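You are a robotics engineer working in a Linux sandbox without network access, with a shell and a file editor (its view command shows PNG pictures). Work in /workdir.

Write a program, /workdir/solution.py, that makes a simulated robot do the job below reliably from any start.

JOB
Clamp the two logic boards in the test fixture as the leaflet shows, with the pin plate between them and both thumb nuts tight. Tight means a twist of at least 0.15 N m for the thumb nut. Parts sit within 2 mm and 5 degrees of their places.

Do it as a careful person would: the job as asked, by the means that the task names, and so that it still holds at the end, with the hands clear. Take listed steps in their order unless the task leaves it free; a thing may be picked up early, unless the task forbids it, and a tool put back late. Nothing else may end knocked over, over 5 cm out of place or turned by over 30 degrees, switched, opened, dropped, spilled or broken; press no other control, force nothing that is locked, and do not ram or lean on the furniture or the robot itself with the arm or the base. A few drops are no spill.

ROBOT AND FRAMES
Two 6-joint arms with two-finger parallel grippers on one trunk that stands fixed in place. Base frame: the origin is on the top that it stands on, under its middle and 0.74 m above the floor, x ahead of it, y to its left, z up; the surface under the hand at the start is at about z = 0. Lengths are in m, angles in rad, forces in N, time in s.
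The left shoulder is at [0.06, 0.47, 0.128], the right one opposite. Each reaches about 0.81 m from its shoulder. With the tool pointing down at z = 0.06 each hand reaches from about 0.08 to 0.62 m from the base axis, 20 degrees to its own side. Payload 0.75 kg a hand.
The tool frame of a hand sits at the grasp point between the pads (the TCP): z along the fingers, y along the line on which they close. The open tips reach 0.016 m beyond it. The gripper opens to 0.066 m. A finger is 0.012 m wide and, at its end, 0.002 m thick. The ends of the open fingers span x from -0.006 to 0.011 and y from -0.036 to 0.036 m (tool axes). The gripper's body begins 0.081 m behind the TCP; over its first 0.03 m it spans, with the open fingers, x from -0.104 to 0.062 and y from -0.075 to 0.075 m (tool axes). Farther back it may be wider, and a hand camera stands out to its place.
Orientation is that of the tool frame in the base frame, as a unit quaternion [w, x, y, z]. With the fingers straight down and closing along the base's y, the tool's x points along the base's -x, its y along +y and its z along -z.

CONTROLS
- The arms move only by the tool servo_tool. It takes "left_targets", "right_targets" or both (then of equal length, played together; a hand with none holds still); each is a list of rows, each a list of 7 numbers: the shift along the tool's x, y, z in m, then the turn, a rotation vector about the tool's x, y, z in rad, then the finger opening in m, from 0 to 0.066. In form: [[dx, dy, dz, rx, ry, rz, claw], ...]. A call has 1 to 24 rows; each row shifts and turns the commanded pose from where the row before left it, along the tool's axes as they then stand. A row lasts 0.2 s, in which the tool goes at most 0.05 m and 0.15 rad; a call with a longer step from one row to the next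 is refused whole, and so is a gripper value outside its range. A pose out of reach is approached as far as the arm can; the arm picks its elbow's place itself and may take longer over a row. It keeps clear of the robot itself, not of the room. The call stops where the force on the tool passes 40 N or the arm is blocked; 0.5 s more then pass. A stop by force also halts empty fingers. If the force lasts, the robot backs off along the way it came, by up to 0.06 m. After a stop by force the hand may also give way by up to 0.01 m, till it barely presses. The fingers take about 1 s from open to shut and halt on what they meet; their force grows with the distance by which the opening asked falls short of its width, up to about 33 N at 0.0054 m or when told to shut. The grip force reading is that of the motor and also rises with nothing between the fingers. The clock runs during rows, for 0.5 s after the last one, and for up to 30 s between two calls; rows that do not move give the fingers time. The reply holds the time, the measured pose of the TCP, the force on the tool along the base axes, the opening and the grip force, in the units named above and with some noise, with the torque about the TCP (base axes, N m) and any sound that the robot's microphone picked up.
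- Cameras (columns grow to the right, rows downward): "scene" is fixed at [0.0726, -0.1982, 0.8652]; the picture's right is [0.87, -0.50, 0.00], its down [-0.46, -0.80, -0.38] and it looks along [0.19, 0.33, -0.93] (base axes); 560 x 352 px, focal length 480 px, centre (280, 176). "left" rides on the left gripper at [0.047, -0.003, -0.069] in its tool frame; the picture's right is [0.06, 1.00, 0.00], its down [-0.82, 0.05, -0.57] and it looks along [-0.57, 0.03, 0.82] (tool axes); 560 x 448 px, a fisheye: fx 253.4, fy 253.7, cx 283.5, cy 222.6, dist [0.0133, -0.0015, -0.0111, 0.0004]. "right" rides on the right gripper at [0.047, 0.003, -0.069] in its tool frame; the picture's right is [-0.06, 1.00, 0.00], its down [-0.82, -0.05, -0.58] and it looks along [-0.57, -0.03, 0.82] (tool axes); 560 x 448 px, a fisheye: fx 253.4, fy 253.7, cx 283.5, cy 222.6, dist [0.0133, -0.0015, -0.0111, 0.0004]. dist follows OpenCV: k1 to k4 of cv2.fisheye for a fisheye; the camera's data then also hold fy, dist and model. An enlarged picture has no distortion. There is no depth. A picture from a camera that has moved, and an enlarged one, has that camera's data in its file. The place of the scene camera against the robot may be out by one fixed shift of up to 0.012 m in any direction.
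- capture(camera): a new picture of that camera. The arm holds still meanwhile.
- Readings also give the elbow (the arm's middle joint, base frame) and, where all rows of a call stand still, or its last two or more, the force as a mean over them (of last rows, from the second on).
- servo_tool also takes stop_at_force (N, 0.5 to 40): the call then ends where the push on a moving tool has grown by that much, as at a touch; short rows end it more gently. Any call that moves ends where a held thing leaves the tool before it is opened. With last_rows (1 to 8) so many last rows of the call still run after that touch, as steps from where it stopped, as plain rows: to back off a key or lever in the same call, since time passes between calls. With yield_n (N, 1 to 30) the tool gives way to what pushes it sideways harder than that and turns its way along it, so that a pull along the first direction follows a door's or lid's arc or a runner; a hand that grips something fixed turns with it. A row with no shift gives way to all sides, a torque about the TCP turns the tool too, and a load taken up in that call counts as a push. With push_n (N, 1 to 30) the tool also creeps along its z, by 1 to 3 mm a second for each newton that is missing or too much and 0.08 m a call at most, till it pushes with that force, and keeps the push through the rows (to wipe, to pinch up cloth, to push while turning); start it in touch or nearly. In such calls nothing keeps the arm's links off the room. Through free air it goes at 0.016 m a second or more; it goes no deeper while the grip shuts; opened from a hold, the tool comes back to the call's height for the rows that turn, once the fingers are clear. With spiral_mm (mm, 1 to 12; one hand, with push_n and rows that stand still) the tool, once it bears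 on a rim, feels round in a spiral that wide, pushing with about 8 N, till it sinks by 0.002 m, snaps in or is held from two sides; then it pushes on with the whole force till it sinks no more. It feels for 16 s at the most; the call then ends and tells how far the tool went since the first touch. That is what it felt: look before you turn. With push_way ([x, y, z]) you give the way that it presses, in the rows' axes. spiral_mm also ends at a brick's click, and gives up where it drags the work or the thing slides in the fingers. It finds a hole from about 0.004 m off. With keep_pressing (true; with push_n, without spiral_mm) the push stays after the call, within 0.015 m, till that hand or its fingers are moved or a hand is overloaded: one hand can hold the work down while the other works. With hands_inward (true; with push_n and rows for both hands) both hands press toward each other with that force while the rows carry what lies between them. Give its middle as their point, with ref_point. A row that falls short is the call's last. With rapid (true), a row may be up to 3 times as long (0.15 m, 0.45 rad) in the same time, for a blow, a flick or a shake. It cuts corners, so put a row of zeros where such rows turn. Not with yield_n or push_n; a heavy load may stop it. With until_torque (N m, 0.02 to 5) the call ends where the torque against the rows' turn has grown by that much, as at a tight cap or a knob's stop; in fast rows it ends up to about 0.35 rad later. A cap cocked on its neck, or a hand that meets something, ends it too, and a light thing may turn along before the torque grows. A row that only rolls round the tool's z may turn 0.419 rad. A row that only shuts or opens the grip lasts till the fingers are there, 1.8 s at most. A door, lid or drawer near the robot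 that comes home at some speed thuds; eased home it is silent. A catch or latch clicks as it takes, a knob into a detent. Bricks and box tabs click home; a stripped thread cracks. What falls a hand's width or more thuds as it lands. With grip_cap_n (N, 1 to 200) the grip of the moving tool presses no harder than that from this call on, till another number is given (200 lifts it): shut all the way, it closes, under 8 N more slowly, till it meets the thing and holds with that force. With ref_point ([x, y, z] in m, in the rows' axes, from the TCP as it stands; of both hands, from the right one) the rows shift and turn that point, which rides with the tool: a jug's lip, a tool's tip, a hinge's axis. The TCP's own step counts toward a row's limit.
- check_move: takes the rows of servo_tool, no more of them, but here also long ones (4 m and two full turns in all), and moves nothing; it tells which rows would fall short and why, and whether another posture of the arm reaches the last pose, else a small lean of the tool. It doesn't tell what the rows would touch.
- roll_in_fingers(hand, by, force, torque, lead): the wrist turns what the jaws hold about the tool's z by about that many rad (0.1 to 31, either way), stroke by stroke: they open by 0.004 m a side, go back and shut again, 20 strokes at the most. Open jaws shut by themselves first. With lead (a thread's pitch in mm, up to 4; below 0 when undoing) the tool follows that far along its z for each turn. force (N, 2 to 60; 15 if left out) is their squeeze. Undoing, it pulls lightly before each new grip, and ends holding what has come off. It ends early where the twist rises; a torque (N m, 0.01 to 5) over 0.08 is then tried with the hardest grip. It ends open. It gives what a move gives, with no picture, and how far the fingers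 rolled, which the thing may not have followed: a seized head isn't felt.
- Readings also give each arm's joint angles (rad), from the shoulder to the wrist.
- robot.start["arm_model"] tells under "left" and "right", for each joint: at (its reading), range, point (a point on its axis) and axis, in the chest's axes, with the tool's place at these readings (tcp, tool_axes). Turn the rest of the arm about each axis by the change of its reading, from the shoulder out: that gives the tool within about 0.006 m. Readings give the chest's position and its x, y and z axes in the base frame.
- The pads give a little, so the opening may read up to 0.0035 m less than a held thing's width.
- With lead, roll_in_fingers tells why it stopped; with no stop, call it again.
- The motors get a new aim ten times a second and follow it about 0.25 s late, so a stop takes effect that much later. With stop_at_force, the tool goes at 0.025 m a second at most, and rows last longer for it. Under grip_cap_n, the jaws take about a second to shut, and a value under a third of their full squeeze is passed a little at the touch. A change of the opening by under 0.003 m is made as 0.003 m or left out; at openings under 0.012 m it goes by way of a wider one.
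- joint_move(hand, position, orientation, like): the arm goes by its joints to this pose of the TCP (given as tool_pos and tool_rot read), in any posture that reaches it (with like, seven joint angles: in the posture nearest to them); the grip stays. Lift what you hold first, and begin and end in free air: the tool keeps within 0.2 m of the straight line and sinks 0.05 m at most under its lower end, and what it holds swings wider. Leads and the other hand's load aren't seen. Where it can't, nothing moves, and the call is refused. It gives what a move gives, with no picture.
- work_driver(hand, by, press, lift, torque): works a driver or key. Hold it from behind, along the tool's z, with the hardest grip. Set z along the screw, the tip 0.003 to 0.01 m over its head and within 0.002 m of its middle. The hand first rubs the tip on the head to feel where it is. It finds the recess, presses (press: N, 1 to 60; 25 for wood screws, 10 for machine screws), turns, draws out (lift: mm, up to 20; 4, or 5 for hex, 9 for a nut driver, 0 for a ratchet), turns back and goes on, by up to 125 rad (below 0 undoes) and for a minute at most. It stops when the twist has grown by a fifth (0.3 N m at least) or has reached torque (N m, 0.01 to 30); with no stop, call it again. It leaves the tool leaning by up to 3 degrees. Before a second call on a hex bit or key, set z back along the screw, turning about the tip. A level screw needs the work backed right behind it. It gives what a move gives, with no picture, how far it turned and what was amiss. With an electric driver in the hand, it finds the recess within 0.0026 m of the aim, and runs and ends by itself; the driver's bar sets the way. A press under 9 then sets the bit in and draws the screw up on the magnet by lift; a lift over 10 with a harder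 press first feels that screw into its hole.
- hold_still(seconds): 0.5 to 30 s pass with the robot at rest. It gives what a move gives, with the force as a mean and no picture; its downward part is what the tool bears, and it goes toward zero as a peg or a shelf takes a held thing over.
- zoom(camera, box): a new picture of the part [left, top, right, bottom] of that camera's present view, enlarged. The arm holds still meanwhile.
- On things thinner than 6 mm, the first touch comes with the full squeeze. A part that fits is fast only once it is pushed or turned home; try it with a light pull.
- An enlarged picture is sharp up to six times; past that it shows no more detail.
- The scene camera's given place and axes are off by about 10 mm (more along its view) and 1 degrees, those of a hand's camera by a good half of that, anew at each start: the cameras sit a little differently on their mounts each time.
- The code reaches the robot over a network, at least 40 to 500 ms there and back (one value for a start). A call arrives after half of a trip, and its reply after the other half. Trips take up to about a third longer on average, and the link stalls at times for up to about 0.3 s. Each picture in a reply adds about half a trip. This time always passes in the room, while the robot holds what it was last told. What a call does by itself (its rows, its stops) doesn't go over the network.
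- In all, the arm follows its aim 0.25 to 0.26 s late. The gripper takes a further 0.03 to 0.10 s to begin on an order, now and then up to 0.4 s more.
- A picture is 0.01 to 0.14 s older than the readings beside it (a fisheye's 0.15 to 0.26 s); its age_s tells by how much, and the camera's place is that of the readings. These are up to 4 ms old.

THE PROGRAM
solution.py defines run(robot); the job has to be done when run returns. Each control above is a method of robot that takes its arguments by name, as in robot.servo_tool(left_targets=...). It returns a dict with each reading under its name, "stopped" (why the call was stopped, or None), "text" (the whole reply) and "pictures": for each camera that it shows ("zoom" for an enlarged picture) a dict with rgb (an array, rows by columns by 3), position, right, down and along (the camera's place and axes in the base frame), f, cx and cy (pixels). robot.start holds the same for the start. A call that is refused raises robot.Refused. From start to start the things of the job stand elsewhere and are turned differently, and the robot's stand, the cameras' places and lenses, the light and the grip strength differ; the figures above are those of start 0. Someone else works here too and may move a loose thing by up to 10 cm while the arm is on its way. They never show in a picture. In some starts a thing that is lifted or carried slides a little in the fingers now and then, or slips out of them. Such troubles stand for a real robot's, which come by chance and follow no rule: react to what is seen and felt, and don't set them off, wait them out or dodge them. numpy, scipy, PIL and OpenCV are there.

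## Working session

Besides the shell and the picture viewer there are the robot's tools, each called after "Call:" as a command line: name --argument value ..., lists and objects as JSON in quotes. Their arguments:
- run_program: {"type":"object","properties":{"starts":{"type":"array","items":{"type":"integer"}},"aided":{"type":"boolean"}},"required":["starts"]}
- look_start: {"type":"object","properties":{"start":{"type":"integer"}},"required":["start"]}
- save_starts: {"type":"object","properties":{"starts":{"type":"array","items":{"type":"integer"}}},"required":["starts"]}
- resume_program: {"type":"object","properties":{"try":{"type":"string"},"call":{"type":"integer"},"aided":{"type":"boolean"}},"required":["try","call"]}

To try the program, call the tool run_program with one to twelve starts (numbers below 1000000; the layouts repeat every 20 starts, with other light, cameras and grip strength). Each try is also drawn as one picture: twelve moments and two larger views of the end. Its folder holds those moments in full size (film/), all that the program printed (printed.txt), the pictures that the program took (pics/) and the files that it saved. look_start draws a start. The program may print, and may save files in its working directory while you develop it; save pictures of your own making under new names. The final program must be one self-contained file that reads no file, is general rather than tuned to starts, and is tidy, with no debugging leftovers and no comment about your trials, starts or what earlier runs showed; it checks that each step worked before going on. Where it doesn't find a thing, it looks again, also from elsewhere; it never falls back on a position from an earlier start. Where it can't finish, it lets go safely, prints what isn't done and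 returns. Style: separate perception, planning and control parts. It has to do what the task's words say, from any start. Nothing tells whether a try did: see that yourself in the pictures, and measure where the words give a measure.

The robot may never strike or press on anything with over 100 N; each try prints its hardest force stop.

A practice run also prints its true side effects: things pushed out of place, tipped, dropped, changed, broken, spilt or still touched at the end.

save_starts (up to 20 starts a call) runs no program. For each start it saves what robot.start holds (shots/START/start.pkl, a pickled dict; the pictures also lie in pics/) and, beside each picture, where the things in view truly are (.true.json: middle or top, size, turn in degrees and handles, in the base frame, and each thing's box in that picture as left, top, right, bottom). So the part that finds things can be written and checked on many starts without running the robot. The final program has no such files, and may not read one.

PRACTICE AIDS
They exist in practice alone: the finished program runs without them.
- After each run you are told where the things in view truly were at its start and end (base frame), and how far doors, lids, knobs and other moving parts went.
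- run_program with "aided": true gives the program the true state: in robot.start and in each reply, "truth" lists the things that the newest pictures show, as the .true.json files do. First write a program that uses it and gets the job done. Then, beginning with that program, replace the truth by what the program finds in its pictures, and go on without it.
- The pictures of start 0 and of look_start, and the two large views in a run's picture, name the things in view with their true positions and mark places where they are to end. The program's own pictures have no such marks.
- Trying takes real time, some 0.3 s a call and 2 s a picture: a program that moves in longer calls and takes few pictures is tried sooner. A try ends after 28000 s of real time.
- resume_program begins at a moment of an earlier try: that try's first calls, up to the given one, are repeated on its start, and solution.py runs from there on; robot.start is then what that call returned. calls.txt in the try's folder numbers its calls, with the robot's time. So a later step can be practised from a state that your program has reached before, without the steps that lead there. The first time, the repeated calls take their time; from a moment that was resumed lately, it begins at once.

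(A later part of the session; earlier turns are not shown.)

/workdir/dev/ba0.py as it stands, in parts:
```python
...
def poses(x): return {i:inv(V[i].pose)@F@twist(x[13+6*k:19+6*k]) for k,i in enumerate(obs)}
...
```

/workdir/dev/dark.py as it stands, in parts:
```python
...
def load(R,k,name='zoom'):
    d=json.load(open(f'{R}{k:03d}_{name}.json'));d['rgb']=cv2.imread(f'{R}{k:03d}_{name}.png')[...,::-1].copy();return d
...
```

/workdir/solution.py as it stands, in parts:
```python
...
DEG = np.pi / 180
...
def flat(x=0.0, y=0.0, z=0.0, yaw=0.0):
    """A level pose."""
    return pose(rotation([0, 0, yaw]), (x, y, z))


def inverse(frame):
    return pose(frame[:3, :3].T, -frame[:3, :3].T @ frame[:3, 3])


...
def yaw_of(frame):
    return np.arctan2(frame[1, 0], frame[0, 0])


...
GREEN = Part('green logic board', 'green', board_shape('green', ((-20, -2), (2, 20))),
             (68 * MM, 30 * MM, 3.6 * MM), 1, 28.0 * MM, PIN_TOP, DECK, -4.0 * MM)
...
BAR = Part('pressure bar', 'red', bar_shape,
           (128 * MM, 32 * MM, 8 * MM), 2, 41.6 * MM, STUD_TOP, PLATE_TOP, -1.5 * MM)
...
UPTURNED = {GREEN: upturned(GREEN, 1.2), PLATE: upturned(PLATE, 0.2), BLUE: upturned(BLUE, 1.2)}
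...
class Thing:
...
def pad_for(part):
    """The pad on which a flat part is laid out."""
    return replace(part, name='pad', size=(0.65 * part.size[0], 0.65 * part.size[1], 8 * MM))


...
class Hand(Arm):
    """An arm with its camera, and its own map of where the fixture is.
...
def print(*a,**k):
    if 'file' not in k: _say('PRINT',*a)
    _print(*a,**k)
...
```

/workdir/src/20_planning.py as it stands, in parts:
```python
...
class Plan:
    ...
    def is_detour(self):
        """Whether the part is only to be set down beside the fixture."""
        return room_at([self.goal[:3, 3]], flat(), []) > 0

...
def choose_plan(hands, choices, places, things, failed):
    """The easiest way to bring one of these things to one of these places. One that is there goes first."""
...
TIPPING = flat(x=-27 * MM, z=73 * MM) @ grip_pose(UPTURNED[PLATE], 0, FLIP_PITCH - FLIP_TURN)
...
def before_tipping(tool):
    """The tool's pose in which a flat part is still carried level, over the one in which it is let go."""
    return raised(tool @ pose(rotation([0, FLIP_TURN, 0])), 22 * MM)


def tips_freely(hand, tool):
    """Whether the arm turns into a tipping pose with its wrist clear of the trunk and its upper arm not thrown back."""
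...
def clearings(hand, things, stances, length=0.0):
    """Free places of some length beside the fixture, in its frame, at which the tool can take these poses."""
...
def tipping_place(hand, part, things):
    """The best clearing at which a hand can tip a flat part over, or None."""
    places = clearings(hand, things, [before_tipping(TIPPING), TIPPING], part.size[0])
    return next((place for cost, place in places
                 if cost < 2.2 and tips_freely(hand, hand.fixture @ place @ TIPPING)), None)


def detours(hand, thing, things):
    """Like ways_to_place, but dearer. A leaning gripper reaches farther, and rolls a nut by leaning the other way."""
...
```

```bash
cd /workdir; sed -n 28,52p src/35_bench.py; grep -n "PAD\b" src/*.py; sed -n '/^def tips_freely/,$p' src/20_planning.py
```

```text
        self.active = hand

    def lying(self, part):
        return [thing for thing in self.loose if thing.part.name == part.name]

    def lacking(self, part):
        return WANTED[part] - len(self.lying(part)) - sum(thing.part is part for thing in self.placed)

    def note_pad(self, thing):
        """Remembers the pad that a flat part leaves behind."""
        if thing.part.turns and not thing.part.fallen:
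            self.pads.setdefault(thing.part, inverse(self.active.fixture) @ thing.frame)

    def obstacles(self):
        return self.loose + [Thing(pad_for(part), self.active.fixture @ frame) for part, frame in self.pads.items()]

    def vantages(self, hand):
        """Takes a hand from one overview to the next."""
        self.use(hand)
        for place in VANTAGES:
            hand.opening = FULL_OPENING
            hand.travel(hand.own_side(*place))
            yield hand.look()

    def survey(self, hand):
def tips_freely(hand, tool):
    """Whether the arm turns into a tipping pose with its wrist clear of the trunk and its upper arm not thrown back."""
    try:
        steps = hand.chain.path(hand.chain.solve(hand.as_read(before_tipping(tool))), hand.as_read(tool), 14 * MM)
    except Trouble:
        return False
    wrists = np.array([transform(hand.chain.forward(joints)[0], (0, 0, -WRIST_LENGTH)) for joints in steps])
    return np.min(steps, 0)[1] > -0.1 and np.hypot(*wrists[:, :2].T).min() > WRIST_ROOM


def clearings(hand, things, stances, length=0.0):
    """Free places of some length beside the fixture, in its frame, at which the tool can take these poses."""
    def cost(place):
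        frame = hand.fixture @ place
        tools = [frame @ stance for stance in stances]
        lacks = [shortfall(frame, np.linspace(-length, length, 3) / 2, [0], 35 * MM, hand.fixture, things)]
        lacks += [cramping(tool, hand.fixture) for tool in tools]
        return sum(lacks) / (10 * MM) + strain(hand, tools + [raised(tool, TRAVEL_HEIGHT) for tool in tools])

    side = np.sign(transform(inverse(hand.fixture), hand.chain.shoulder)[0])
    places = [flat(side * x * MM, y * MM, 0, yaw * DEG)
              for x, y, yaw in product((150, 170, 190), range(-30, 71, 20), range(0, 360, 45))]
    return sorted(((cost(place), place) for place in places), key=lambda pair: pair[0])


def tipping_place(hand, part, things):
    """The best clearing at which a hand can tip a flat part over, or None."""
    places = clearings(hand, things, [before_tipping(TIPPING), TIPPING], part.size[0])
    return next((place for cost, place in places
                 if cost < 2.2 and tips_freely(hand, hand.fixture @ place @ TIPPING)), None)


def detours(hand, thing, things):
    """Like ways_to_place, but dearer. A leaning gripper reaches farther, and rolls a nut by leaning the other way."""
    part, yaws = thing.part, [np.pi] if thing.part.turns else np.arange(0, 360, 30) * DEG
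    if part is NUT:
        goal = HANDOVER @ flat(yaw=yaw_of(thing.frame) - yaw_of(hand.fixture))
        for lean, yaw in product(np.array([0, 12, 24]) * DEG, yaws):
            yield grip_pose(part, yaw, -lean), goal, 20 + 3 * lean
    elif part in UPTURNED.values():
        place = tipping_place(hand, part, things)
        for yaw in () if place is None else (0, np.pi):
            grip = flat(yaw=yaw) @ flat(x=-22 * MM) @ grip_pose(part, 0, FLIP_PITCH)
            cramp = cramping(gripped_as(part, thing.frame) @ grip, hand.fixture)
            yield grip, place @ TIPPING @ inverse(grip), 20 + max(cramp, 0) / MM
    elif part.fallen:
        stances = [grip_pose(NUT_ON_EDGE, 0, pitch) for pitch in (GRIP_PITCH, RELEASE_PITCH)]
        _, place = clearings(hand, things, stances)[0]
        for less, yaw in product(np.array([0, 10, 20, 30, 50, 65]) * DEG, yaws):
            grip = grip_pose(part, yaw, GRIP_PITCH - less)
            goal = place @ grip_pose(part, 0, RELEASE_PITCH) @ inverse(grip)
            goal[:3, 3] += middle_of(NUT, place) - middle_of(part, goal)
            yield grip, goal, 20 + 3 * less + cramping(gripped_as(part, thing.frame) @ grip, hand.fixture) / MM
```

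```bash
cd /workdir; grep -n -A4 "def pad_for" src/*.py; python3 - <<'E'
p='src/20_planning.py';s=open(p).read()
old=s[s.index('def tipping_place('):s.index('def detours(')]
new='''def tipping_place(hand, part, things):
    """The best clearing at which a hand can tip a flat part over, onto a pad if need be, or None."""
    for obstacles in (things, [thing for thing in things if thing.part.name != pad_for(part).name]):
        for cost, place in clearings(hand, obstacles, [before_tipping(TIPPING), TIPPING], part.size[0]):
            if cost < 2.2 and tips_freely(hand, hand.fixture @ place @ TIPPING):
                return place
    return None


'''
s=s.replace(old,new)
s=s.replace('"""Free places of some length beside the fixture, in its frame, at which the tool can take these poses."""','"""Places of some length beside the fixture, in its frame, with the cost of these tool poses there, best first."""')
open(p,'w').write(s)
E
cat > dev/q3.py <<'E'
from lib import *
class Rb: Refused=Exception
for n,fx,g,pad,bar in ((15,(.205,.075),(.149,.221,.009,1),(.185,.225),(.27,.245)),(8,(.155,.025),(.145,.165,.013,-170),(.135,.175),(.22,.195))):
    Rb.start=pickle.load(open(f'/workdir/shots/{n}/start.pkl','rb'))
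    hs=[Hand(Rb,s) for s in ('right','left')]
    for h in hs: h.fixture=flat(*fx,.006,-np.pi/2)
    th=Thing(UPTURNED[GREEN],flat(*g[:3],g[3]*DEG))
    things=[th,Thing(pad_for(GREEN),flat(*pad,.014,-104*DEG)),Thing(BAR,flat(*bar,.014,-81*DEG))]
    p=choose_plan(hs,[th],[flat()],things,[]);G=p.hand.fixture@p.goal@p.grip@inverse(TIPPING)
    print(n,p.hand.side,G[:3,3],yaw_of(G)/DEG,p.is_detour())
E
cd dev; python3 q3.py; cd ..; dev/build.sh; awk 'length>120' solution.py; python3 -m pyflakes solution.py; wc -l solution.py
```

```text
src/10_perception.py:414:def pad_for(part):
src/10_perception.py-415-    """The pad on which a flat part is laid out."""
src/10_perception.py-416-    return replace(part, name='pad', size=(0.65 * part.size[0], 0.65 * part.size[1], 8 * MM))
src/10_perception.py-417-
src/10_perception.py-418-
15 left [0.19 0.27 0.01] 180.0 True
8 left [0.12 0.17 0.01] 0.0 True
1975 solution.py
python3.13: No module named pyflakes
```

```bash
cd /workdir; cp solution.py solution_064.py; rm -rf src_064 solution_063.py; cp -r src src_064; grep -c -E "_LOG|INJECTED|open\(|pickle" solution.py; tail -8 solution.py
```

```text
0
                break
            self.regrip(hand, nut)
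        if sorted(peaks)[-2] < TIGHT_TWIST + 0.02:
            raise Trouble('it does not come tight')


def run(robot):
    Job(robot).run()
```

Call:
run_program --starts '[116002,117004,118007,119009,120011,121013,122015,123017,124019,125000,126001,127008]'

```text
start 116002: the program ran to its end; ended at 720 s after 570 calls; force stops 0; side effects: none; picture: runs/064_start116002/film.png
truly, at the start (base frame, m): green logic board middle [0.135, 0.125, 0.016], turned -104.0 degrees; pin plate middle [0.122, -0.17, 0.017], turned -69.0 degrees; blue logic board middle [0.222, -0.175, 0.016], turned -12.0 degrees; pressure bar middle [0.22, 0.145, 0.018], turned -81.0 degrees; thumb nut middle [0.256, -0.006, 0.014], turned 159.0 degrees; thumb nut middle [0.25, -0.06, 0.014], turned 90.0 degrees; test fixture leaflet middle [0.44, -0.031, 0.133], turned -92.0 degrees; test fixture middle [0.155, -0.025, 0.035], turned -90.0 degrees; grey job board middle [0.18, -0.025, 0.007], turned -90.0 degrees; marker pen middle [0.533, -0.418, 0.072], turned 17.0 degrees; pen middle [0.555, -0.421, 0.075], turned -152.0 degrees; pen pot middle [0.531, -0.435, 0.049], turned -90.0 degrees; pencil middle [0.558, -0.45, 0.089], turned 150.0 degrees; duct tape middle [0.5, -0.56, 0.024], turned -90.0 degrees
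truly, at the end (base frame, m): green logic board middle [0.155, -0.026, 0.036], turned -90.0 degrees; pin plate middle [0.155, -0.026, 0.041], turned -90.0 degrees; blue logic board middle [0.155, -0.026, 0.045], turned -90.0 degrees; pressure bar middle [0.154, -0.025, 0.051], turned -90.0 degrees; thumb nut middle [0.155, 0.026, 0.063], turned -171.0 degrees; thumb nut middle [0.155, -0.078, 0.063], turned 146.0 degrees; pencil middle [0.503, -0.419, 0.089], turned -29.0 degrees; marker pen middle [0.533, -0.418, 0.072], turned 17.0 degrees; pen middle [0.555, -0.421, 0.075], turned -152.0 degrees; tissue box middle [0.5, 0.505, 0.085], turned -82.0 degrees; pen pot middle [0.531, -0.435, 0.049], turned -90.0 degrees; test fixture leaflet middle [0.44, -0.031, 0.133], turned -92.0 degrees; duct tape middle [0.5, -0.56, 0.024], turned -90.0 degrees; grey job board middle [0.18, -0.025, 0.007], turned -90.0 degrees; test fixture middle [0.155, -0.026, 0.035], turned -90.0 degrees
Done: the boards are clamped and both thumb nuts are tight.

start 117004: the program ran to its end; ended at 884 s after 550 calls; force stops 0; side effects: none; picture: runs/064_start117004/film.png
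truly, at the start (base frame, m): green logic board middle [0.235, 0.175, 0.016], turned -104.0 degrees; pin plate middle [0.222, -0.12, 0.017], turned -69.0 degrees; blue logic board middle [0.322, -0.125, 0.016], turned -12.0 degrees; pressure bar middle [0.32, 0.195, 0.018], turned -81.0 degrees; thumb nut middle [0.35, 0.06, 0.014], turned 90.0 degrees; thumb nut middle [0.331, -0.037, 0.014], turned -103.0 degrees; test fixture middle [0.255, 0.025, 0.035], turned -90.0 degrees; test fixture leaflet middle [0.541, 0.081, 0.133], turned -83.0 degrees; grey job board middle [0.28, 0.025, 0.007], turned -90.0 degrees
truly, at the end (base frame, m): green logic board middle [0.254, 0.025, 0.036], turned -90.0 degrees; pin plate middle [0.255, 0.024, 0.041], turned -90.0 degrees; blue logic board middle [0.255, 0.024, 0.045], turned -90.0 degrees; pressure bar middle [0.254, 0.024, 0.051], turned -90.0 degrees; thumb nut middle [0.254, 0.076, 0.063], turned -39.0 degrees; thumb nut middle [0.254, -0.028, 0.063], turned -52.0 degrees; pencil middle [0.603, -0.369, 0.089], turned -29.0 degrees; pen middle [0.606, -0.4, 0.075], turned 29.0 degrees; marker pen middle [0.633, -0.368, 0.072], turned 17.0 degrees; pen middle [0.63, -0.412, 0.075], turned 91.0 degrees; test fixture leaflet middle [0.541, 0.081, 0.133], turned -83.0 degrees; pen middle [0.655, -0.371, 0.075], turned -152.0 degrees; pencil middle [0.658, -0.4, 0.089], turned 150.0 degrees; pen pot middle [0.631, -0.384, 0.049], turned -90.0 degrees; duct tape middle [0.6, -0.51, 0.024], turned -90.0 degrees; test fixture middle [0.254, 0.024, 0.035], turned -90.0 degrees
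Done: the boards are clamped and both thumb nuts are tight.

start 118007: the program ran to its end; ended at 771 s after 562 calls; force stops 0; side effects: none; picture: runs/064_start118007/film.png
truly, at the start (base frame, m): green logic board middle [0.185, 0.125, 0.016], turned -104.0 degrees; pin plate middle [0.172, -0.17, 0.017], turned -69.0 degrees; blue logic board middle [0.272, -0.175, 0.016], turned -12.0 degrees; pressure bar middle [0.27, 0.145, 0.018], turned -81.0 degrees; thumb nut middle [0.302, -0.009, 0.014], turned -120.0 degrees; thumb nut middle [0.315, -0.07, 0.014], turned 28.0 degrees; test fixture leaflet middle [0.476, 0.039, 0.133], turned -93.0 degrees; test fixture middle [0.205, -0.025, 0.035], turned -90.0 degrees; grey job board middle [0.23, -0.025, 0.007], turned -90.0 degrees; marker pen middle [0.583, -0.418, 0.072], turned 17.0 degrees; pen middle [0.605, -0.421, 0.075], turned -152.0 degrees
truly, at the end (base frame, m): green logic board middle [0.205, -0.025, 0.036], turned -90.0 degrees; pin plate middle [0.204, -0.025, 0.041], turned -90.0 degrees; blue logic board middle [0.204, -0.025, 0.045], turned -90.0 degrees; pressure bar middle [0.205, -0.025, 0.051], turned -90.0 degrees; thumb nut middle [0.205, 0.027, 0.063], turned 99.0 degrees; thumb nut middle [0.204, -0.077, 0.063], turned 73.0 degrees; pencil middle [0.553, -0.419, 0.089], turned -29.0 degrees; pen middle [0.556, -0.45, 0.075], turned 29.0 degrees; marker pen middle [0.583, -0.418, 0.072], turned 17.0 degrees; pen middle [0.605, -0.421, 0.075], turned -152.0 degrees; tissue box middle [0.55, 0.505, 0.085], turned -82.0 degrees; pencil middle [0.608, -0.45, 0.089], turned 150.0 degrees; pen pot middle [0.581, -0.435, 0.049], turned -90.0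 degrees; test fixture leaflet middle [0.476, 0.039, 0.133], turned -93.0 degrees; duct tape middle [0.55, -0.56, 0.024], turned -90.0 degrees; test fixture middle [0.205, -0.025, 0.035], turned -90.0 degrees
Done: the boards are clamped and both thumb nuts are tight.

start 119009: the program ran to its end; ended at 699 s after 603 calls; force stops 0; side effects: none; picture: runs/064_start119009/film.png
truly, at the start (base frame, m): green logic board middle [0.235, 0.125, 0.016], turned -104.0 degrees; pin plate middle [0.222, -0.17, 0.017], turned -69.0 degrees; blue logic board middle [0.322, -0.175, 0.016], turned -12.0 degrees; pressure bar middle [0.32, 0.145, 0.018], turned -81.0 degrees; thumb nut middle [0.35, 0.01, 0.014], turned 90.0 degrees; thumb nut middle [0.35, -0.06, 0.014], turned 90.0 degrees; test fixture middle [0.255, -0.025, 0.035], turned -90.0 degrees; test fixture leaflet middle [0.535, -0.087, 0.133], turned -88.0 degrees; grey job board middle [0.28, -0.025, 0.007], turned -90.0 degrees; pencil middle [0.603, -0.419, 0.089], turned -29.0 degrees; pen middle [0.606, -0.45, 0.075], turned 29.0 degrees
truly, at the end (base frame, m): green logic board middle [0.254, -0.026, 0.036], turned -92.0 degrees; pin plate middle [0.254, -0.025, 0.041], turned -92.0 degrees; blue logic board middle [0.254, -0.025, 0.045], turned -92.0 degrees; pressure bar middle [0.253, -0.025, 0.051], turned -92.0 degrees; thumb nut middle [0.255, 0.027, 0.063], turned -60.0 degrees; thumb nut middle [0.252, -0.077, 0.063], turned -168.0 degrees; pencil middle [0.603, -0.419, 0.089], turned -29.0 degrees; pen middle [0.606, -0.45, 0.075], turned 29.0 degrees; test fixture leaflet middle [0.535, -0.087, 0.133], turned -88.0 degrees; marker pen middle [0.633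, -0.418, 0.072], turned 17.0 degrees; tissue box middle [0.6, 0.505, 0.085], turned -82.0 degrees; pen middle [0.655, -0.421, 0.075], turned -152.0 degrees; pen pot middle [0.631, -0.435, 0.049], turned -90.0 degrees; pencil middle [0.658, -0.45, 0.089], turned 150.0 degrees; test fixture middle [0.254, -0.025, 0.035], turned -92.0 degrees; grey job board middle [0.28, -0.025, 0.007], turned -90.0 degrees
Done: the boards are clamped and both thumb nuts are tight.

start 120011: the program ran to its end; ended at 777 s after 593 calls; force stops 0; side effects: none; picture: runs/064_start120011/film.png
truly, at the start (base frame, m): green logic board middle [0.185, 0.175, 0.016], turned -104.0 degrees; pin plate middle [0.172, -0.12, 0.017], turned -69.0 degrees; blue logic board middle [0.272, -0.125, 0.016], turned -12.0 degrees; pressure bar middle [0.27, 0.195, 0.018], turned -81.0 degrees; thumb nut middle [0.29, 0.078, 0.014], turned -30.0 degrees; thumb nut middle [0.277, 0.0, 0.014], turned 91.0 degrees; test fixture leaflet middle [0.49, -0.047, 0.133], turned -87.0 degrees; test fixture middle [0.205, 0.025, 0.035], turned -90.0 degrees; grey job board middle [0.23, 0.025, 0.007], turned -90.0 degrees; tissue box middle [0.55, 0.555, 0.085], turned -82.0 degrees
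truly, at the end (base frame, m): pin plate middle [0.205, 0.026, 0.041], turned -90.0 degrees; blue logic board middle [0.205, 0.025, 0.045], turned -90.0 degrees; pressure bar middle [0.204, 0.025, 0.051], turned -90.0 degrees; thumb nut middle [0.205, -0.026, 0.063], turned 66.0 degrees; thumb nut middle [0.205, 0.078, 0.063], turned -90.0 degrees; pencil middle [0.553, -0.369, 0.089], turned -29.0 degrees; pen middle [0.556, -0.4, 0.075], turned 29.0 degrees; marker pen middle [0.583, -0.368, 0.072], turned 17.0 degrees; pen middle [0.58, -0.412, 0.075], turned 91.0 degrees; pen middle [0.605, -0.371, 0.075], turned -152.0 degrees; pencil middle [0.608, -0.4, 0.089], turned 150.0 degrees; pen pot middle [0.581, -0.384, 0.049], turned -90.0 degrees; test fixture leaflet middle [0.49, -0.047, 0.133], turned -87.0 degrees; duct tape middle [0.55, -0.51, 0.024], turned -90.0 degrees; tissue box middle [0.55, 0.555, 0.085], turned -82.0 degrees; test fixture middle [0.205, 0.026, 0.035], turned -90.0 degrees
thumb nut: lost sight of the thumb nut
thumb nut: the right arm stopped in row 7 (right hand): the held thing left the tool; the commanded pose is now the measured one
Done: the boards are clamped and both thumb nuts are tight.

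start 121013: the program ran to its end; ended at 681 s after 586 calls; force stops 0; side effects: none; picture: runs/064_start121013/film.png
truly, at the start (base frame, m): green logic board middle [0.185, 0.175, 0.016], turned -104.0 degrees; pin plate middle [0.172, -0.12, 0.017], turned -69.0 degrees; blue logic board middle [0.272, -0.125, 0.016], turned -12.0 degrees; pressure bar middle [0.27, 0.195, 0.018], turned -81.0 degrees; thumb nut middle [0.3, 0.06, 0.014], turned 90.0 degrees; thumb nut middle [0.316, 0.001, 0.014], turned -115.0 degrees; test fixture leaflet middle [0.486, 0.057, 0.133], turned -94.0 degrees; grey job board middle [0.23, 0.025, 0.007], turned -90.0 degrees; test fixture middle [0.205, 0.025, 0.035], turned -90.0 degrees; pencil middle [0.553, -0.369, 0.089], turned -29.0 degrees; tissue box middle [0.55, 0.555, 0.085], turned -82.0 degrees; marker pen middle [0.583, -0.368, 0.072], turned 17.0 degrees; pen pot middle [0.581, -0.385, 0.049], turned -90.0 degrees; pencil middle [0.608, -0.4, 0.089], turned 150.0 degrees
truly, at the end (base frame, m): pin plate middle [0.204, 0.025, 0.041], turned -91.0 degrees; blue logic board middle [0.204, 0.025, 0.045], turned -91.0 degrees; pressure bar middle [0.204, 0.026, 0.051], turned -91.0 degrees; thumb nut middle [0.205, 0.078, 0.063], turned -48.0 degrees; thumb nut middle [0.204, -0.026, 0.063], turned 130.0 degrees; pencil middle [0.553, -0.369, 0.089], turned -29.0 degrees; pen middle [0.556, -0.4, 0.075], turned 29.0 degrees; marker pen middle [0.583, -0.368, 0.072], turned 17.0 degrees; pen middle [0.579, -0.413, 0.075], turned 91.0 degrees; pen middle [0.605, -0.371, 0.075], turned -152.0 degrees; pencil middle [0.608, -0.4, 0.089], turned 150.0 degrees; pen pot middle [0.581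, -0.385, 0.049], turned -90.0 degrees; test fixture leaflet middle [0.486, 0.057, 0.133], turned -94.0 degrees; duct tape middle [0.55, -0.51, 0.024], turned -90.0 degrees; tissue box middle [0.55, 0.555, 0.085], turned -82.0 degrees; test fixture middle [0.204, 0.026, 0.035], turned -91.0 degrees
pressure bar: it sits badly in the fingers
pressure bar: the left arm stopped in row 1 (left hand): the held thing left the tool; the commanded pose is now the measured one
Done: the boards are clamped and both thumb nuts are tight.

start 122015: the program ran to its end; ended at 696 s after 558 calls; force stops 0; side effects: none; picture: runs/064_start122015/film.png
truly, at the start (base frame, m): green logic board middle [0.185, 0.225, 0.016], turned -104.0 degrees; pin plate middle [0.172, -0.07, 0.017], turned -69.0 degrees; blue logic board middle [0.272, -0.075, 0.016], turned -12.0 degrees; pressure bar middle [0.27, 0.245, 0.018], turned -81.0 degrees; thumb nut middle [0.3, 0.11, 0.014], turned 90.0 degrees; thumb nut middle [0.286, 0.017, 0.014], turned -123.0 degrees; test fixture leaflet middle [0.492, 0.048, 0.133], turned -96.0 degrees; test fixture middle [0.205, 0.075, 0.035], turned -90.0 degrees; grey job board middle [0.23, 0.075, 0.007], turned -90.0 degrees; pencil middle [0.553, -0.319, 0.089], turned -29.0 degrees; pen middle [0.556, -0.35, 0.075], turned 29.0 degrees; marker pen middle [0.583, -0.318, 0.072], turned 17.0 degrees; tissue box middle [0.55, 0.605, 0.085], turned -82.0 degrees
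truly, at the end (base frame, m): green logic board middle [0.204, 0.075, 0.036], turned -90.0 degrees; pin plate middle [0.204, 0.075, 0.041], turned -90.0 degrees; blue logic board middle [0.205, 0.075, 0.045], turned -90.0 degrees; pressure bar middle [0.204, 0.075, 0.051], turned -90.0 degrees; thumb nut middle [0.205, 0.127, 0.063], turned -113.0 degrees; thumb nut middle [0.204, 0.023, 0.063], turned -75.0 degrees; pencil middle [0.553, -0.319, 0.089], turned -29.0 degrees; pen middle [0.556, -0.35, 0.075], turned 29.0 degrees; pen middle [0.579, -0.363, 0.075], turned 91.0 degrees; marker pen middle [0.583, -0.318, 0.072], turned 17.0 degrees; pencil middle [0.608, -0.35, 0.089], turned 150.0 degrees; pen middle [0.605, -0.321, 0.075], turned -152.0 degrees; pen pot middle [0.581, -0.335, 0.049], turned -90.0 degrees; duct tape middle [0.55, -0.46, 0.024], turned -90.0 degrees; test fixture leaflet middle [0.492, 0.048, 0.133], turned -96.0 degrees; test fixture middle [0.204, 0.075, 0.035], turned -90.0 degrees
Done: the boards are clamped and both thumb nuts are tight.

start 123017: the program ran to its end; ended at 670 s after 547 calls; force stops 0; side effects: none; picture: runs/064_start123017/film.png
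truly, at the start (base frame, m): green logic board middle [0.235, 0.175, 0.016], turned -104.0 degrees; pin plate middle [0.222, -0.12, 0.017], turned -69.0 degrees; blue logic board middle [0.322, -0.125, 0.016], turned -12.0 degrees; pressure bar middle [0.32, 0.195, 0.018], turned -81.0 degrees; thumb nut middle [0.35, 0.06, 0.014], turned 90.0 degrees; thumb nut middle [0.337, -0.025, 0.014], turned 129.0 degrees; test fixture middle [0.255, 0.025, 0.035], turned -90.0 degrees; test fixture leaflet middle [0.543, -0.014, 0.133], turned -84.0 degrees; grey job board middle [0.28, 0.025, 0.007], turned -90.0 degrees; pencil middle [0.603, -0.369, 0.089], turned -29.0 degrees; pen middle [0.606, -0.4, 0.075], turned 29.0 degrees; pen pot middle [0.631, -0.384, 0.049], turned -90.0 degrees
truly, at the end (base frame, m): green logic board middle [0.254, 0.025, 0.036], turned -90.0 degrees; pin plate middle [0.254, 0.025, 0.041], turned -90.0 degrees; blue logic board middle [0.254, 0.025, 0.045], turned -90.0 degrees; pressure bar middle [0.254, 0.025, 0.051], turned -90.0 degrees; thumb nut middle [0.254, 0.077, 0.063], turned -42.0 degrees; thumb nut middle [0.254, -0.027, 0.063], turned -113.0 degrees; pencil middle [0.603, -0.369, 0.089], turned -29.0 degrees; pen middle [0.606, -0.4, 0.075], turned 29.0 degrees; marker pen middle [0.633, -0.368, 0.072], turned 17.0 degrees; pen middle [0.63, -0.412, 0.075], turned 91.0 degrees; pen middle [0.655, -0.371, 0.075], turned -152.0 degrees; pencil middle [0.658, -0.4, 0.089], turned 150.0 degrees; pen pot middle [0.631, -0.384, 0.049], turned -90.0 degrees; test fixture middle [0.254, 0.025, 0.035], turned -90.0 degrees; tissue box middle [0.6, 0.555, 0.085], turned -82.0 degrees; grey job board middle [0.28, 0.025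, 0.007], turned -90.0 degrees
Done: the boards are clamped and both thumb nuts are tight.

start 124019: the program ran to its end; ended at 648 s after 558 calls; force stops 0; side effects: none; picture: runs/064_start124019/film.png
truly, at the start (base frame, m): green logic board middle [0.185, 0.125, 0.016], turned -104.0 degrees; pin plate middle [0.172, -0.17, 0.017], turned -69.0 degrees; blue logic board middle [0.272, -0.175, 0.016], turned -12.0 degrees; pressure bar middle [0.27, 0.145, 0.018], turned -81.0 degrees; thumb nut middle [0.292, 0.036, 0.014], turned -130.0 degrees; thumb nut middle [0.286, -0.088, 0.014], turned -161.0 degrees; test fixture leaflet middle [0.488, -0.088, 0.133], turned -89.0 degrees; grey job board middle [0.23, -0.025, 0.007], turned -90.0 degrees; test fixture middle [0.205, -0.025, 0.035], turned -90.0 degrees; pen middle [0.556, -0.45, 0.075], turned 29.0 degrees; pen pot middle [0.581, -0.435, 0.049], turned -90.0 degrees
truly, at the end (base frame, m): green logic board middle [0.206, -0.026, 0.036], turned -91.0 degrees; pin plate middle [0.205, -0.026, 0.041], turned -91.0 degrees; blue logic board middle [0.205, -0.026, 0.045], turned -91.0 degrees; pressure bar middle [0.205, -0.026, 0.051], turned -91.0 degrees; thumb nut middle [0.206, 0.026, 0.063], turned 78.0 degrees; thumb nut middle [0.204, -0.078, 0.063], turned -115.0 degrees; pencil middle [0.553, -0.419, 0.089], turned -29.0 degrees; pen middle [0.556, -0.45, 0.075], turned 29.0 degrees; marker pen middle [0.583, -0.418, 0.072], turned 17.0 degrees; test fixture leaflet middle [0.488, -0.088, 0.133], turned -89.0 degrees; pen middle [0.605, -0.421, 0.075], turned -152.0 degrees; tissue box middle [0.55, 0.505, 0.085], turned -82.0 degrees; pencil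 middle [0.608, -0.45, 0.089], turned 150.0 degrees; pen pot middle [0.581, -0.435, 0.049], turned -90.0 degrees; duct tape middle [0.55, -0.56, 0.024], turned -90.0 degrees; test fixture middle [0.205, -0.026, 0.035], turned -91.0 degrees
Done: the boards are clamped and both thumb nuts are tight.

start 125000: the program ran to its end; ended at 747 s after 629 calls; force stops 0; side effects: none; picture: runs/064_start125000/film.png
truly, at the start (base frame, m): green logic board middle [0.235, 0.175, 0.016], turned -104.0 degrees; pin plate middle [0.222, -0.12, 0.017], turned -69.0 degrees; blue logic board middle [0.322, -0.125, 0.016], turned -12.0 degrees; pressure bar middle [0.32, 0.195, 0.018], turned -81.0 degrees; thumb nut middle [0.332, 0.069, 0.014], turned 100.0 degrees; thumb nut middle [0.35, -0.01, 0.014], turned 90.0 degrees; test fixture middle [0.255, 0.025, 0.035], turned -90.0 degrees; grey job board middle [0.28, 0.025, 0.007], turned -90.0 degrees; test fixture leaflet middle [0.529, 0.055, 0.133], turned -88.0 degrees
truly, at the end (base frame, m): green logic board middle [0.255, 0.024, 0.036], turned -91.0 degrees; pin plate middle [0.255, 0.024, 0.041], turned -90.0 degrees; blue logic board middle [0.255, 0.024, 0.045], turned -90.0 degrees; pressure bar middle [0.255, 0.024, 0.051], turned -90.0 degrees; thumb nut middle [0.255, 0.076, 0.063], turned -66.0 degrees; thumb nut middle [0.255, -0.028, 0.063], turned 133.0 degrees; pencil middle [0.603, -0.369, 0.089], turned -29.0 degrees; pen middle [0.606, -0.4, 0.075], turned 29.0 degrees; marker pen middle [0.633, -0.368, 0.072], turned 17.0 degrees; pen middle [0.629, -0.413, 0.075], turned 91.0 degrees; pen middle [0.655, -0.371, 0.075], turned -152.0 degrees; pencil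 middle [0.658, -0.4, 0.089], turned 150.0 degrees; pen pot middle [0.631, -0.385, 0.049], turned -90.0 degrees; test fixture leaflet middle [0.529, 0.055, 0.133], turned -88.0 degrees; duct tape middle [0.6, -0.51, 0.024], turned -90.0 degrees; test fixture middle [0.255, 0.024, 0.035], turned -90.0 degrees
Done: the boards are clamped and both thumb nuts are tight.

start 126001: the program ran to its end; ended at 715 s after 546 calls; force stops 0; side effects: none; picture: runs/064_start126001/film.png
truly, at the start (base frame, m): green logic board middle [0.185, 0.125, 0.016], turned -104.0 degrees; pin plate middle [0.172, -0.17, 0.017], turned -69.0 degrees; blue logic board middle [0.272, -0.175, 0.016], turned -12.0 degrees; pressure bar middle [0.27, 0.145, 0.018], turned -81.0 degrees; thumb nut middle [0.287, 0.01, 0.014], turned 124.0 degrees; thumb nut middle [0.3, -0.06, 0.014], turned 90.0 degrees; test fixture leaflet middle [0.477, -0.108, 0.133], turned -93.0 degrees; test fixture middle [0.205, -0.025, 0.035], turned -90.0 degrees; grey job board middle [0.23, -0.025, 0.007], turned -90.0 degrees; pencil middle [0.553, -0.419, 0.089], turned -29.0 degrees; marker pen middle [0.583, -0.418, 0.072], turned 17.0 degrees; pen pot middle [0.581, -0.435, 0.049], turned -90.0 degrees; pen middle [0.579, -0.463, 0.075], turned 91.0 degrees
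truly, at the end (base frame, m): green logic board middle [0.204, -0.026, 0.036], turned -90.0 degrees; pin plate middle [0.204, -0.027, 0.041], turned -90.0 degrees; blue logic board middle [0.204, -0.027, 0.045], turned -90.0 degrees; pressure bar middle [0.204, -0.027, 0.051], turned -90.0 degrees; thumb nut middle [0.204, -0.079, 0.063], turned -176.0 degrees; thumb nut middle [0.204, 0.025, 0.063], turned 142.0 degrees; pencil middle [0.553, -0.419, 0.089], turned -29.0 degrees; test fixture leaflet middle [0.477, -0.108, 0.133], turned -93.0 degrees; marker pen middle [0.583, -0.418, 0.072], turned 17.0 degrees; tissue box middle [0.55, 0.505, 0.085], turned -82.0 degrees; pen middle [0.605, -0.421, 0.075], turned -152.0 degrees; pen pot middle [0.581, -0.435, 0.049], turned -90.0 degrees; duct tape middle [0.55, -0.56, 0.024], turned -90.0 degrees; test fixture middle [0.204, -0.027, 0.035], turned -90.0 degrees; grey job board middle [0.23, -0.026, 0.007], turned -90.0 degrees
Done: the boards are clamped and both thumb nuts are tight.

start 127008: the program ran to its end; ended at 672 s after 588 calls; force stops 0; side effects: none; picture: runs/064_start127008/film.png
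truly, at the start (base frame, m): green logic board middle [0.135, 0.175, 0.016], turned -104.0 degrees; pin plate middle [0.122, -0.12, 0.017], turned -69.0 degrees; blue logic board middle [0.222, -0.125, 0.016], turned -12.0 degrees; pressure bar middle [0.22, 0.195, 0.018], turned -81.0 degrees; thumb nut middle [0.243, 0.035, 0.014], turned 22.0 degrees; thumb nut middle [0.25, -0.01, 0.014], turned 90.0 degrees; test fixture leaflet middle [0.457, 0.004, 0.133], turned -96.0 degrees; grey job board middle [0.18, 0.025, 0.007], turned -90.0 degrees; test fixture middle [0.155, 0.025, 0.035], turned -90.0 degrees; tissue box middle [0.5, 0.555, 0.085], turned -82.0 degrees; pencil middle [0.503, -0.369, 0.089], turned -29.0 degrees; marker pen middle [0.533, -0.368, 0.072], turned 17.0 degrees; pen middle [0.555, -0.371, 0.075], turned -152.0 degrees; pen middle [0.506, -0.4, 0.075], turned 29.0 degrees; pen pot middle [0.531, -0.384, 0.049], turned -90.0 degrees; pencil middle [0.558, -0.4, 0.089], turned 150.0 degrees
truly, at the end (base frame, m): pin plate middle [0.155, 0.025, 0.041], turned -90.0 degrees; blue logic board middle [0.155, 0.025, 0.045], turned -90.0 degrees; pressure bar middle [0.154, 0.026, 0.051], turned -90.0 degrees; thumb nut middle [0.155, 0.077, 0.063], turned 175.0 degrees; thumb nut middle [0.154, -0.027, 0.063], turned 140.0 degrees; pencil middle [0.503, -0.369, 0.089], turned -29.0 degrees; pen middle [0.506, -0.4, 0.075], turned 29.0 degrees; marker pen middle [0.533, -0.368, 0.072], turned 17.0 degrees; pen middle [0.53, -0.412, 0.075], turned 91.0 degrees; pen middle [0.555, -0.371, 0.075], turned -152.0 degrees; pencil middle [0.558, -0.4, 0.089], turned 150.0 degrees; pen pot middle [0.531, -0.384, 0.049], turned -90.0 degrees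; duct tape middle [0.5, -0.51, 0.024], turned -90.0 degrees; tissue box middle [0.5, 0.555, 0.085], turned -82.0 degrees; test fixture leaflet middle [0.457, 0.004, 0.133], turned -96.0 degrees; grey job board middle [0.18, 0.025, 0.007], turned -90.0 degrees
thumb nut: the left arm stopped in row 1 (left hand): the held thing left the tool; the commanded pose is now the measured one
Done: the boards are clamped and both thumb nuts are tight.
```

View /workdir/runs/064_start121013/film.png

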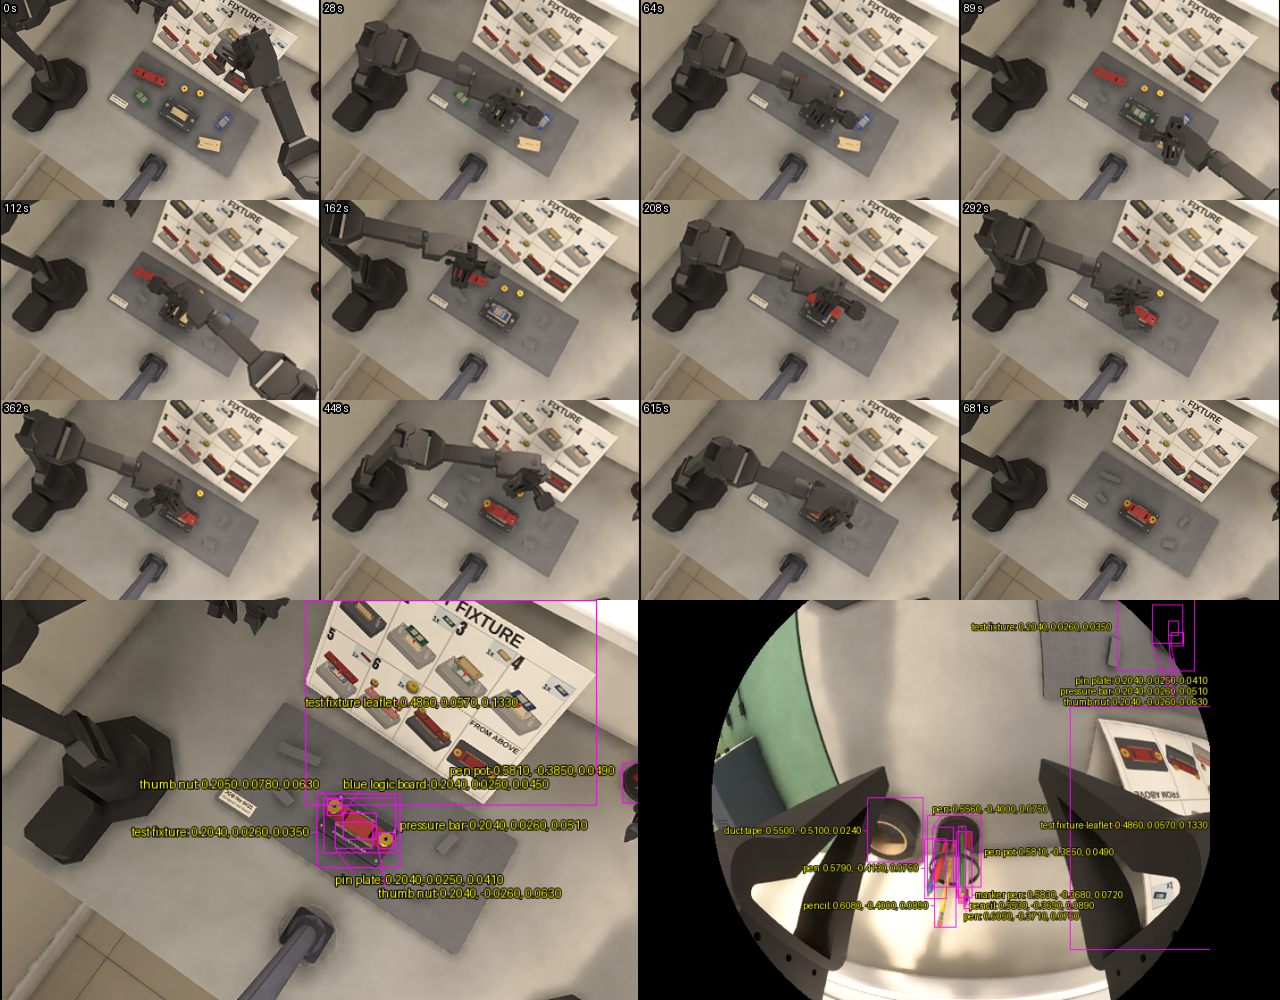

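View /workdir/runs/064_start127008/film.png

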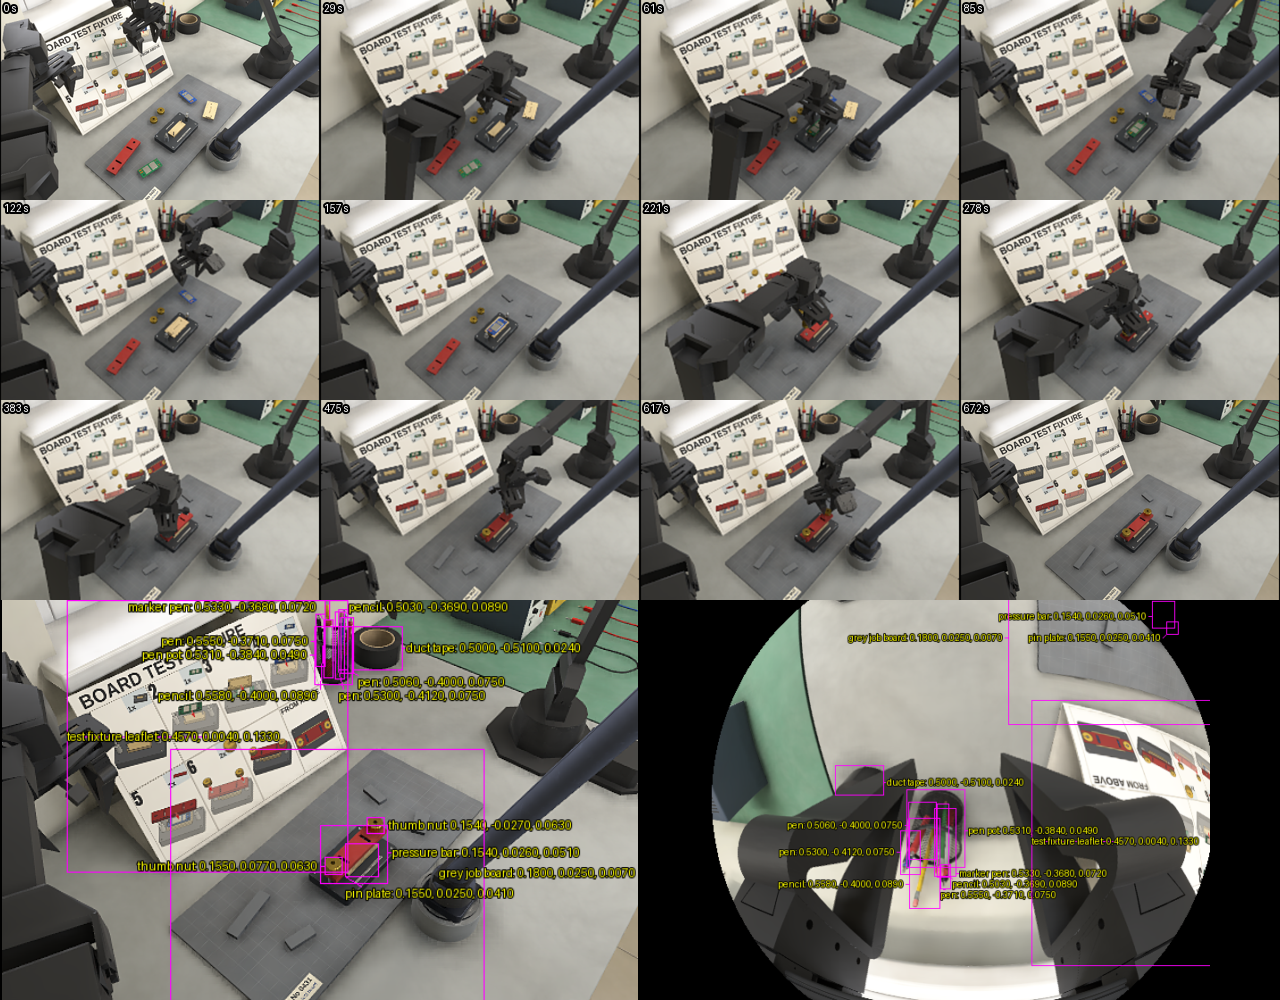

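```bash
cd /workdir; cmp solution.py solution_064.py && echo same; grep -n -i -E "\b(trial|start [0-9]|run [0-9]|earlier run|debug|todo|truth|aided)\b" solution.py; grep -n -E "open\(|np\.(load|save)|imwrite|imread" solution.py; sed -n 1,30p solution.py; sed -n '/def mount_nut/,$p' solution.py; ls runs/064_start121013; tail -30 runs/064_start121013/calls.txt | cut -c1-200
```

```text
same
"""Clamps two logic boards and the pin plate in the test fixture and tightens both thumb nuts.

The file has six parts: geometry, perception, planning, control, the bench and the job itself.
Poses are 4 x 4 matrices. A thing's own frame lies in the middle of its underside, x along
its length (ports at -x) and z up. Lengths are in m unless multiplied by MM.
"""
from dataclasses import dataclass, replace
from itertools import product

import cv2
import numpy as np
from scipy.spatial.transform import Rotation

MM = 1e-3
DEG = np.pi / 180


# ======================================================================================
# Geometry
# ======================================================================================

def rotation(vector):
    return Rotation.from_rotvec(vector).as_matrix()


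def rotation_vector(matrix):
    return Rotation.from_matrix(matrix).as_rotvec()


def pose(turn=np.eye(3), place=(0, 0, 0)):
    def mount_nut(self):
        """Starts a nut on a free stud, or goes on with one that is started, and screws it tight."""
        studs = [flat(x=side * STUD_X * MM) for side in (-1, 1)]
        free = [stud for stud in studs if not any(apart(stud, thing.frame) < 10 * MM for thing in self.bench.placed)]
        plan = self.approach(NUT, free)
        hand, nut = plan.hand, plan.thing
        if plan.is_detour():
            self.set_aside(plan)
            raise Trouble('it had fallen over' if nut.part.fallen else 'it had to be passed to the other hand')
        if is_threaded(NUT, plan.from_goal(nut.frame)):
            nut.frame = self.bench.sight(hand, NUT, nut.frame)
            self.regrip(hand, nut)
        else:
            self.take(plan)
            nut.frame = self.thread_on(plan, THREAD_START)
            self.bench.loose.append(nut)
        self.tighten(hand, nut, self.run_down(hand, nut))
        self.bench.loose.remove(nut)
        self.bench.placed.append(Thing(NUT, raised(plan.goal, NUT.seat)))
        self.draw_back(hand, NUT)

    def set_aside(self, plan):
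        """Carries a nut to a place on the bench. A fallen one is rolled over on the way."""
        self.pick_up(plan)
        hand, goal = plan.hand, plan.hand.fixture @ plan.goal
        hand.travel(goal @ plan.grip @ flat(z=-18 * MM))
        hand.lower(goal @ plan.grip)
        self.held = None
        self.draw_back(hand, NUT)
        self.bench.loose.append(Thing(NUT, flat(*middle_of(plan.thing.part, goal)[:2], hand.ground)))

    def regrip(self, hand, nut):
        """Opens, turns the wrist back and grips the nut again on the wrist's axis."""
        hand.set_opening(clear_opening(NUT) + 2 * MM)
        hand.roll(-STROKE - hand.wrist)
        nut.frame = self.bench.follow(hand, NUT, levelled(nut.frame))
        self.reach(hand, flat(*nut.frame[:3, 3], yaw_of(hand.tool)) @ grip_pose(NUT, 0), 0.9 * MM, 1.3 * MM)
        self.close_on(hand, NUT)

    def run_down(self, hand, nut):
        """Turns the nut until it meets the bar. Gives the twist that it takes while it runs free."""
        def clearance():
            return nut.frame[2, 3] - hand.ground - NUT.seat

        drags = []
        for _ in range(14):
            step, resists = 0.26 if clearance() < 3 * MM else 1.3, False
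            while hand.wrist < STROKE - 0.1 and not resists:
                hand.roll(min(step, STROKE - hand.wrist), PITCH)
                resists = hand.twists_over(RUN_DOWN_TWIST)
                drags.append(min(hand.twist, 0.05))
            self.regrip(hand, nut)
            if resists and clearance() < 2 * MM:
                return np.median(drags)
        raise Trouble('it does not run down the stud')

    def tighten(self, hand, nut, drag):
        """Turns on in small steps, with a fresh grip whenever the fingers begin to slip."""
        peaks = []
        for _ in range(5):
            start, width, peak = hand.tool, hand.width, 0.0
            for _ in range(14):
                hand.roll(0.05)
                peak = max(peak, hand.twist - drag)
                if peak > AIMED_TWIST or apart(start, hand.tool) > 1.5 * MM or hand.width < width - 1.5 * MM:
                    break
            peaks.append(peak)
            if sum(peak > AIMED_TWIST for peak in peaks) == 2:
                break
            self.regrip(hand, nut)
        if sorted(peaks)[-2] < TIGHT_TWIST + 0.02:
            raise Trouble('it does not come tight')


def run(robot):
    Job(robot).run()
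calls.txt
film
film.png
pics
printed.txt
solution.py
557 650.8 s servo_tool
558 651.7 s servo_tool
559 652.7 s servo_tool
560 653.7 s servo_tool
561 654.7 s servo_tool
562 655.5 s servo_tool
563 656.2 s servo_tool
564 657.0 s servo_tool
565 657.9 s servo_tool
566 658.7 s servo_tool
567 659.5 s servo_tool
568 660.2 s servo_tool
569 661.0 s servo_tool
570 662.0 s servo_tool
571 662.8 s servo_tool
572 662.9 s zoom
573 663.9 s servo_tool
574 664.7 s servo_tool
575 665.5 s servo_tool
576 666.3 s servo_tool
577 667.1 s servo_tool
578 667.8 s servo_tool
579 668.6 s servo_tool
580 669.4 s servo_tool
581 670.2 s servo_tool
582 671.0 s servo_tool
583 671.9 s servo_tool
584 673.5 s servo_tool
585 678.9 s servo_tool
586 680.9 s servo_tool
```

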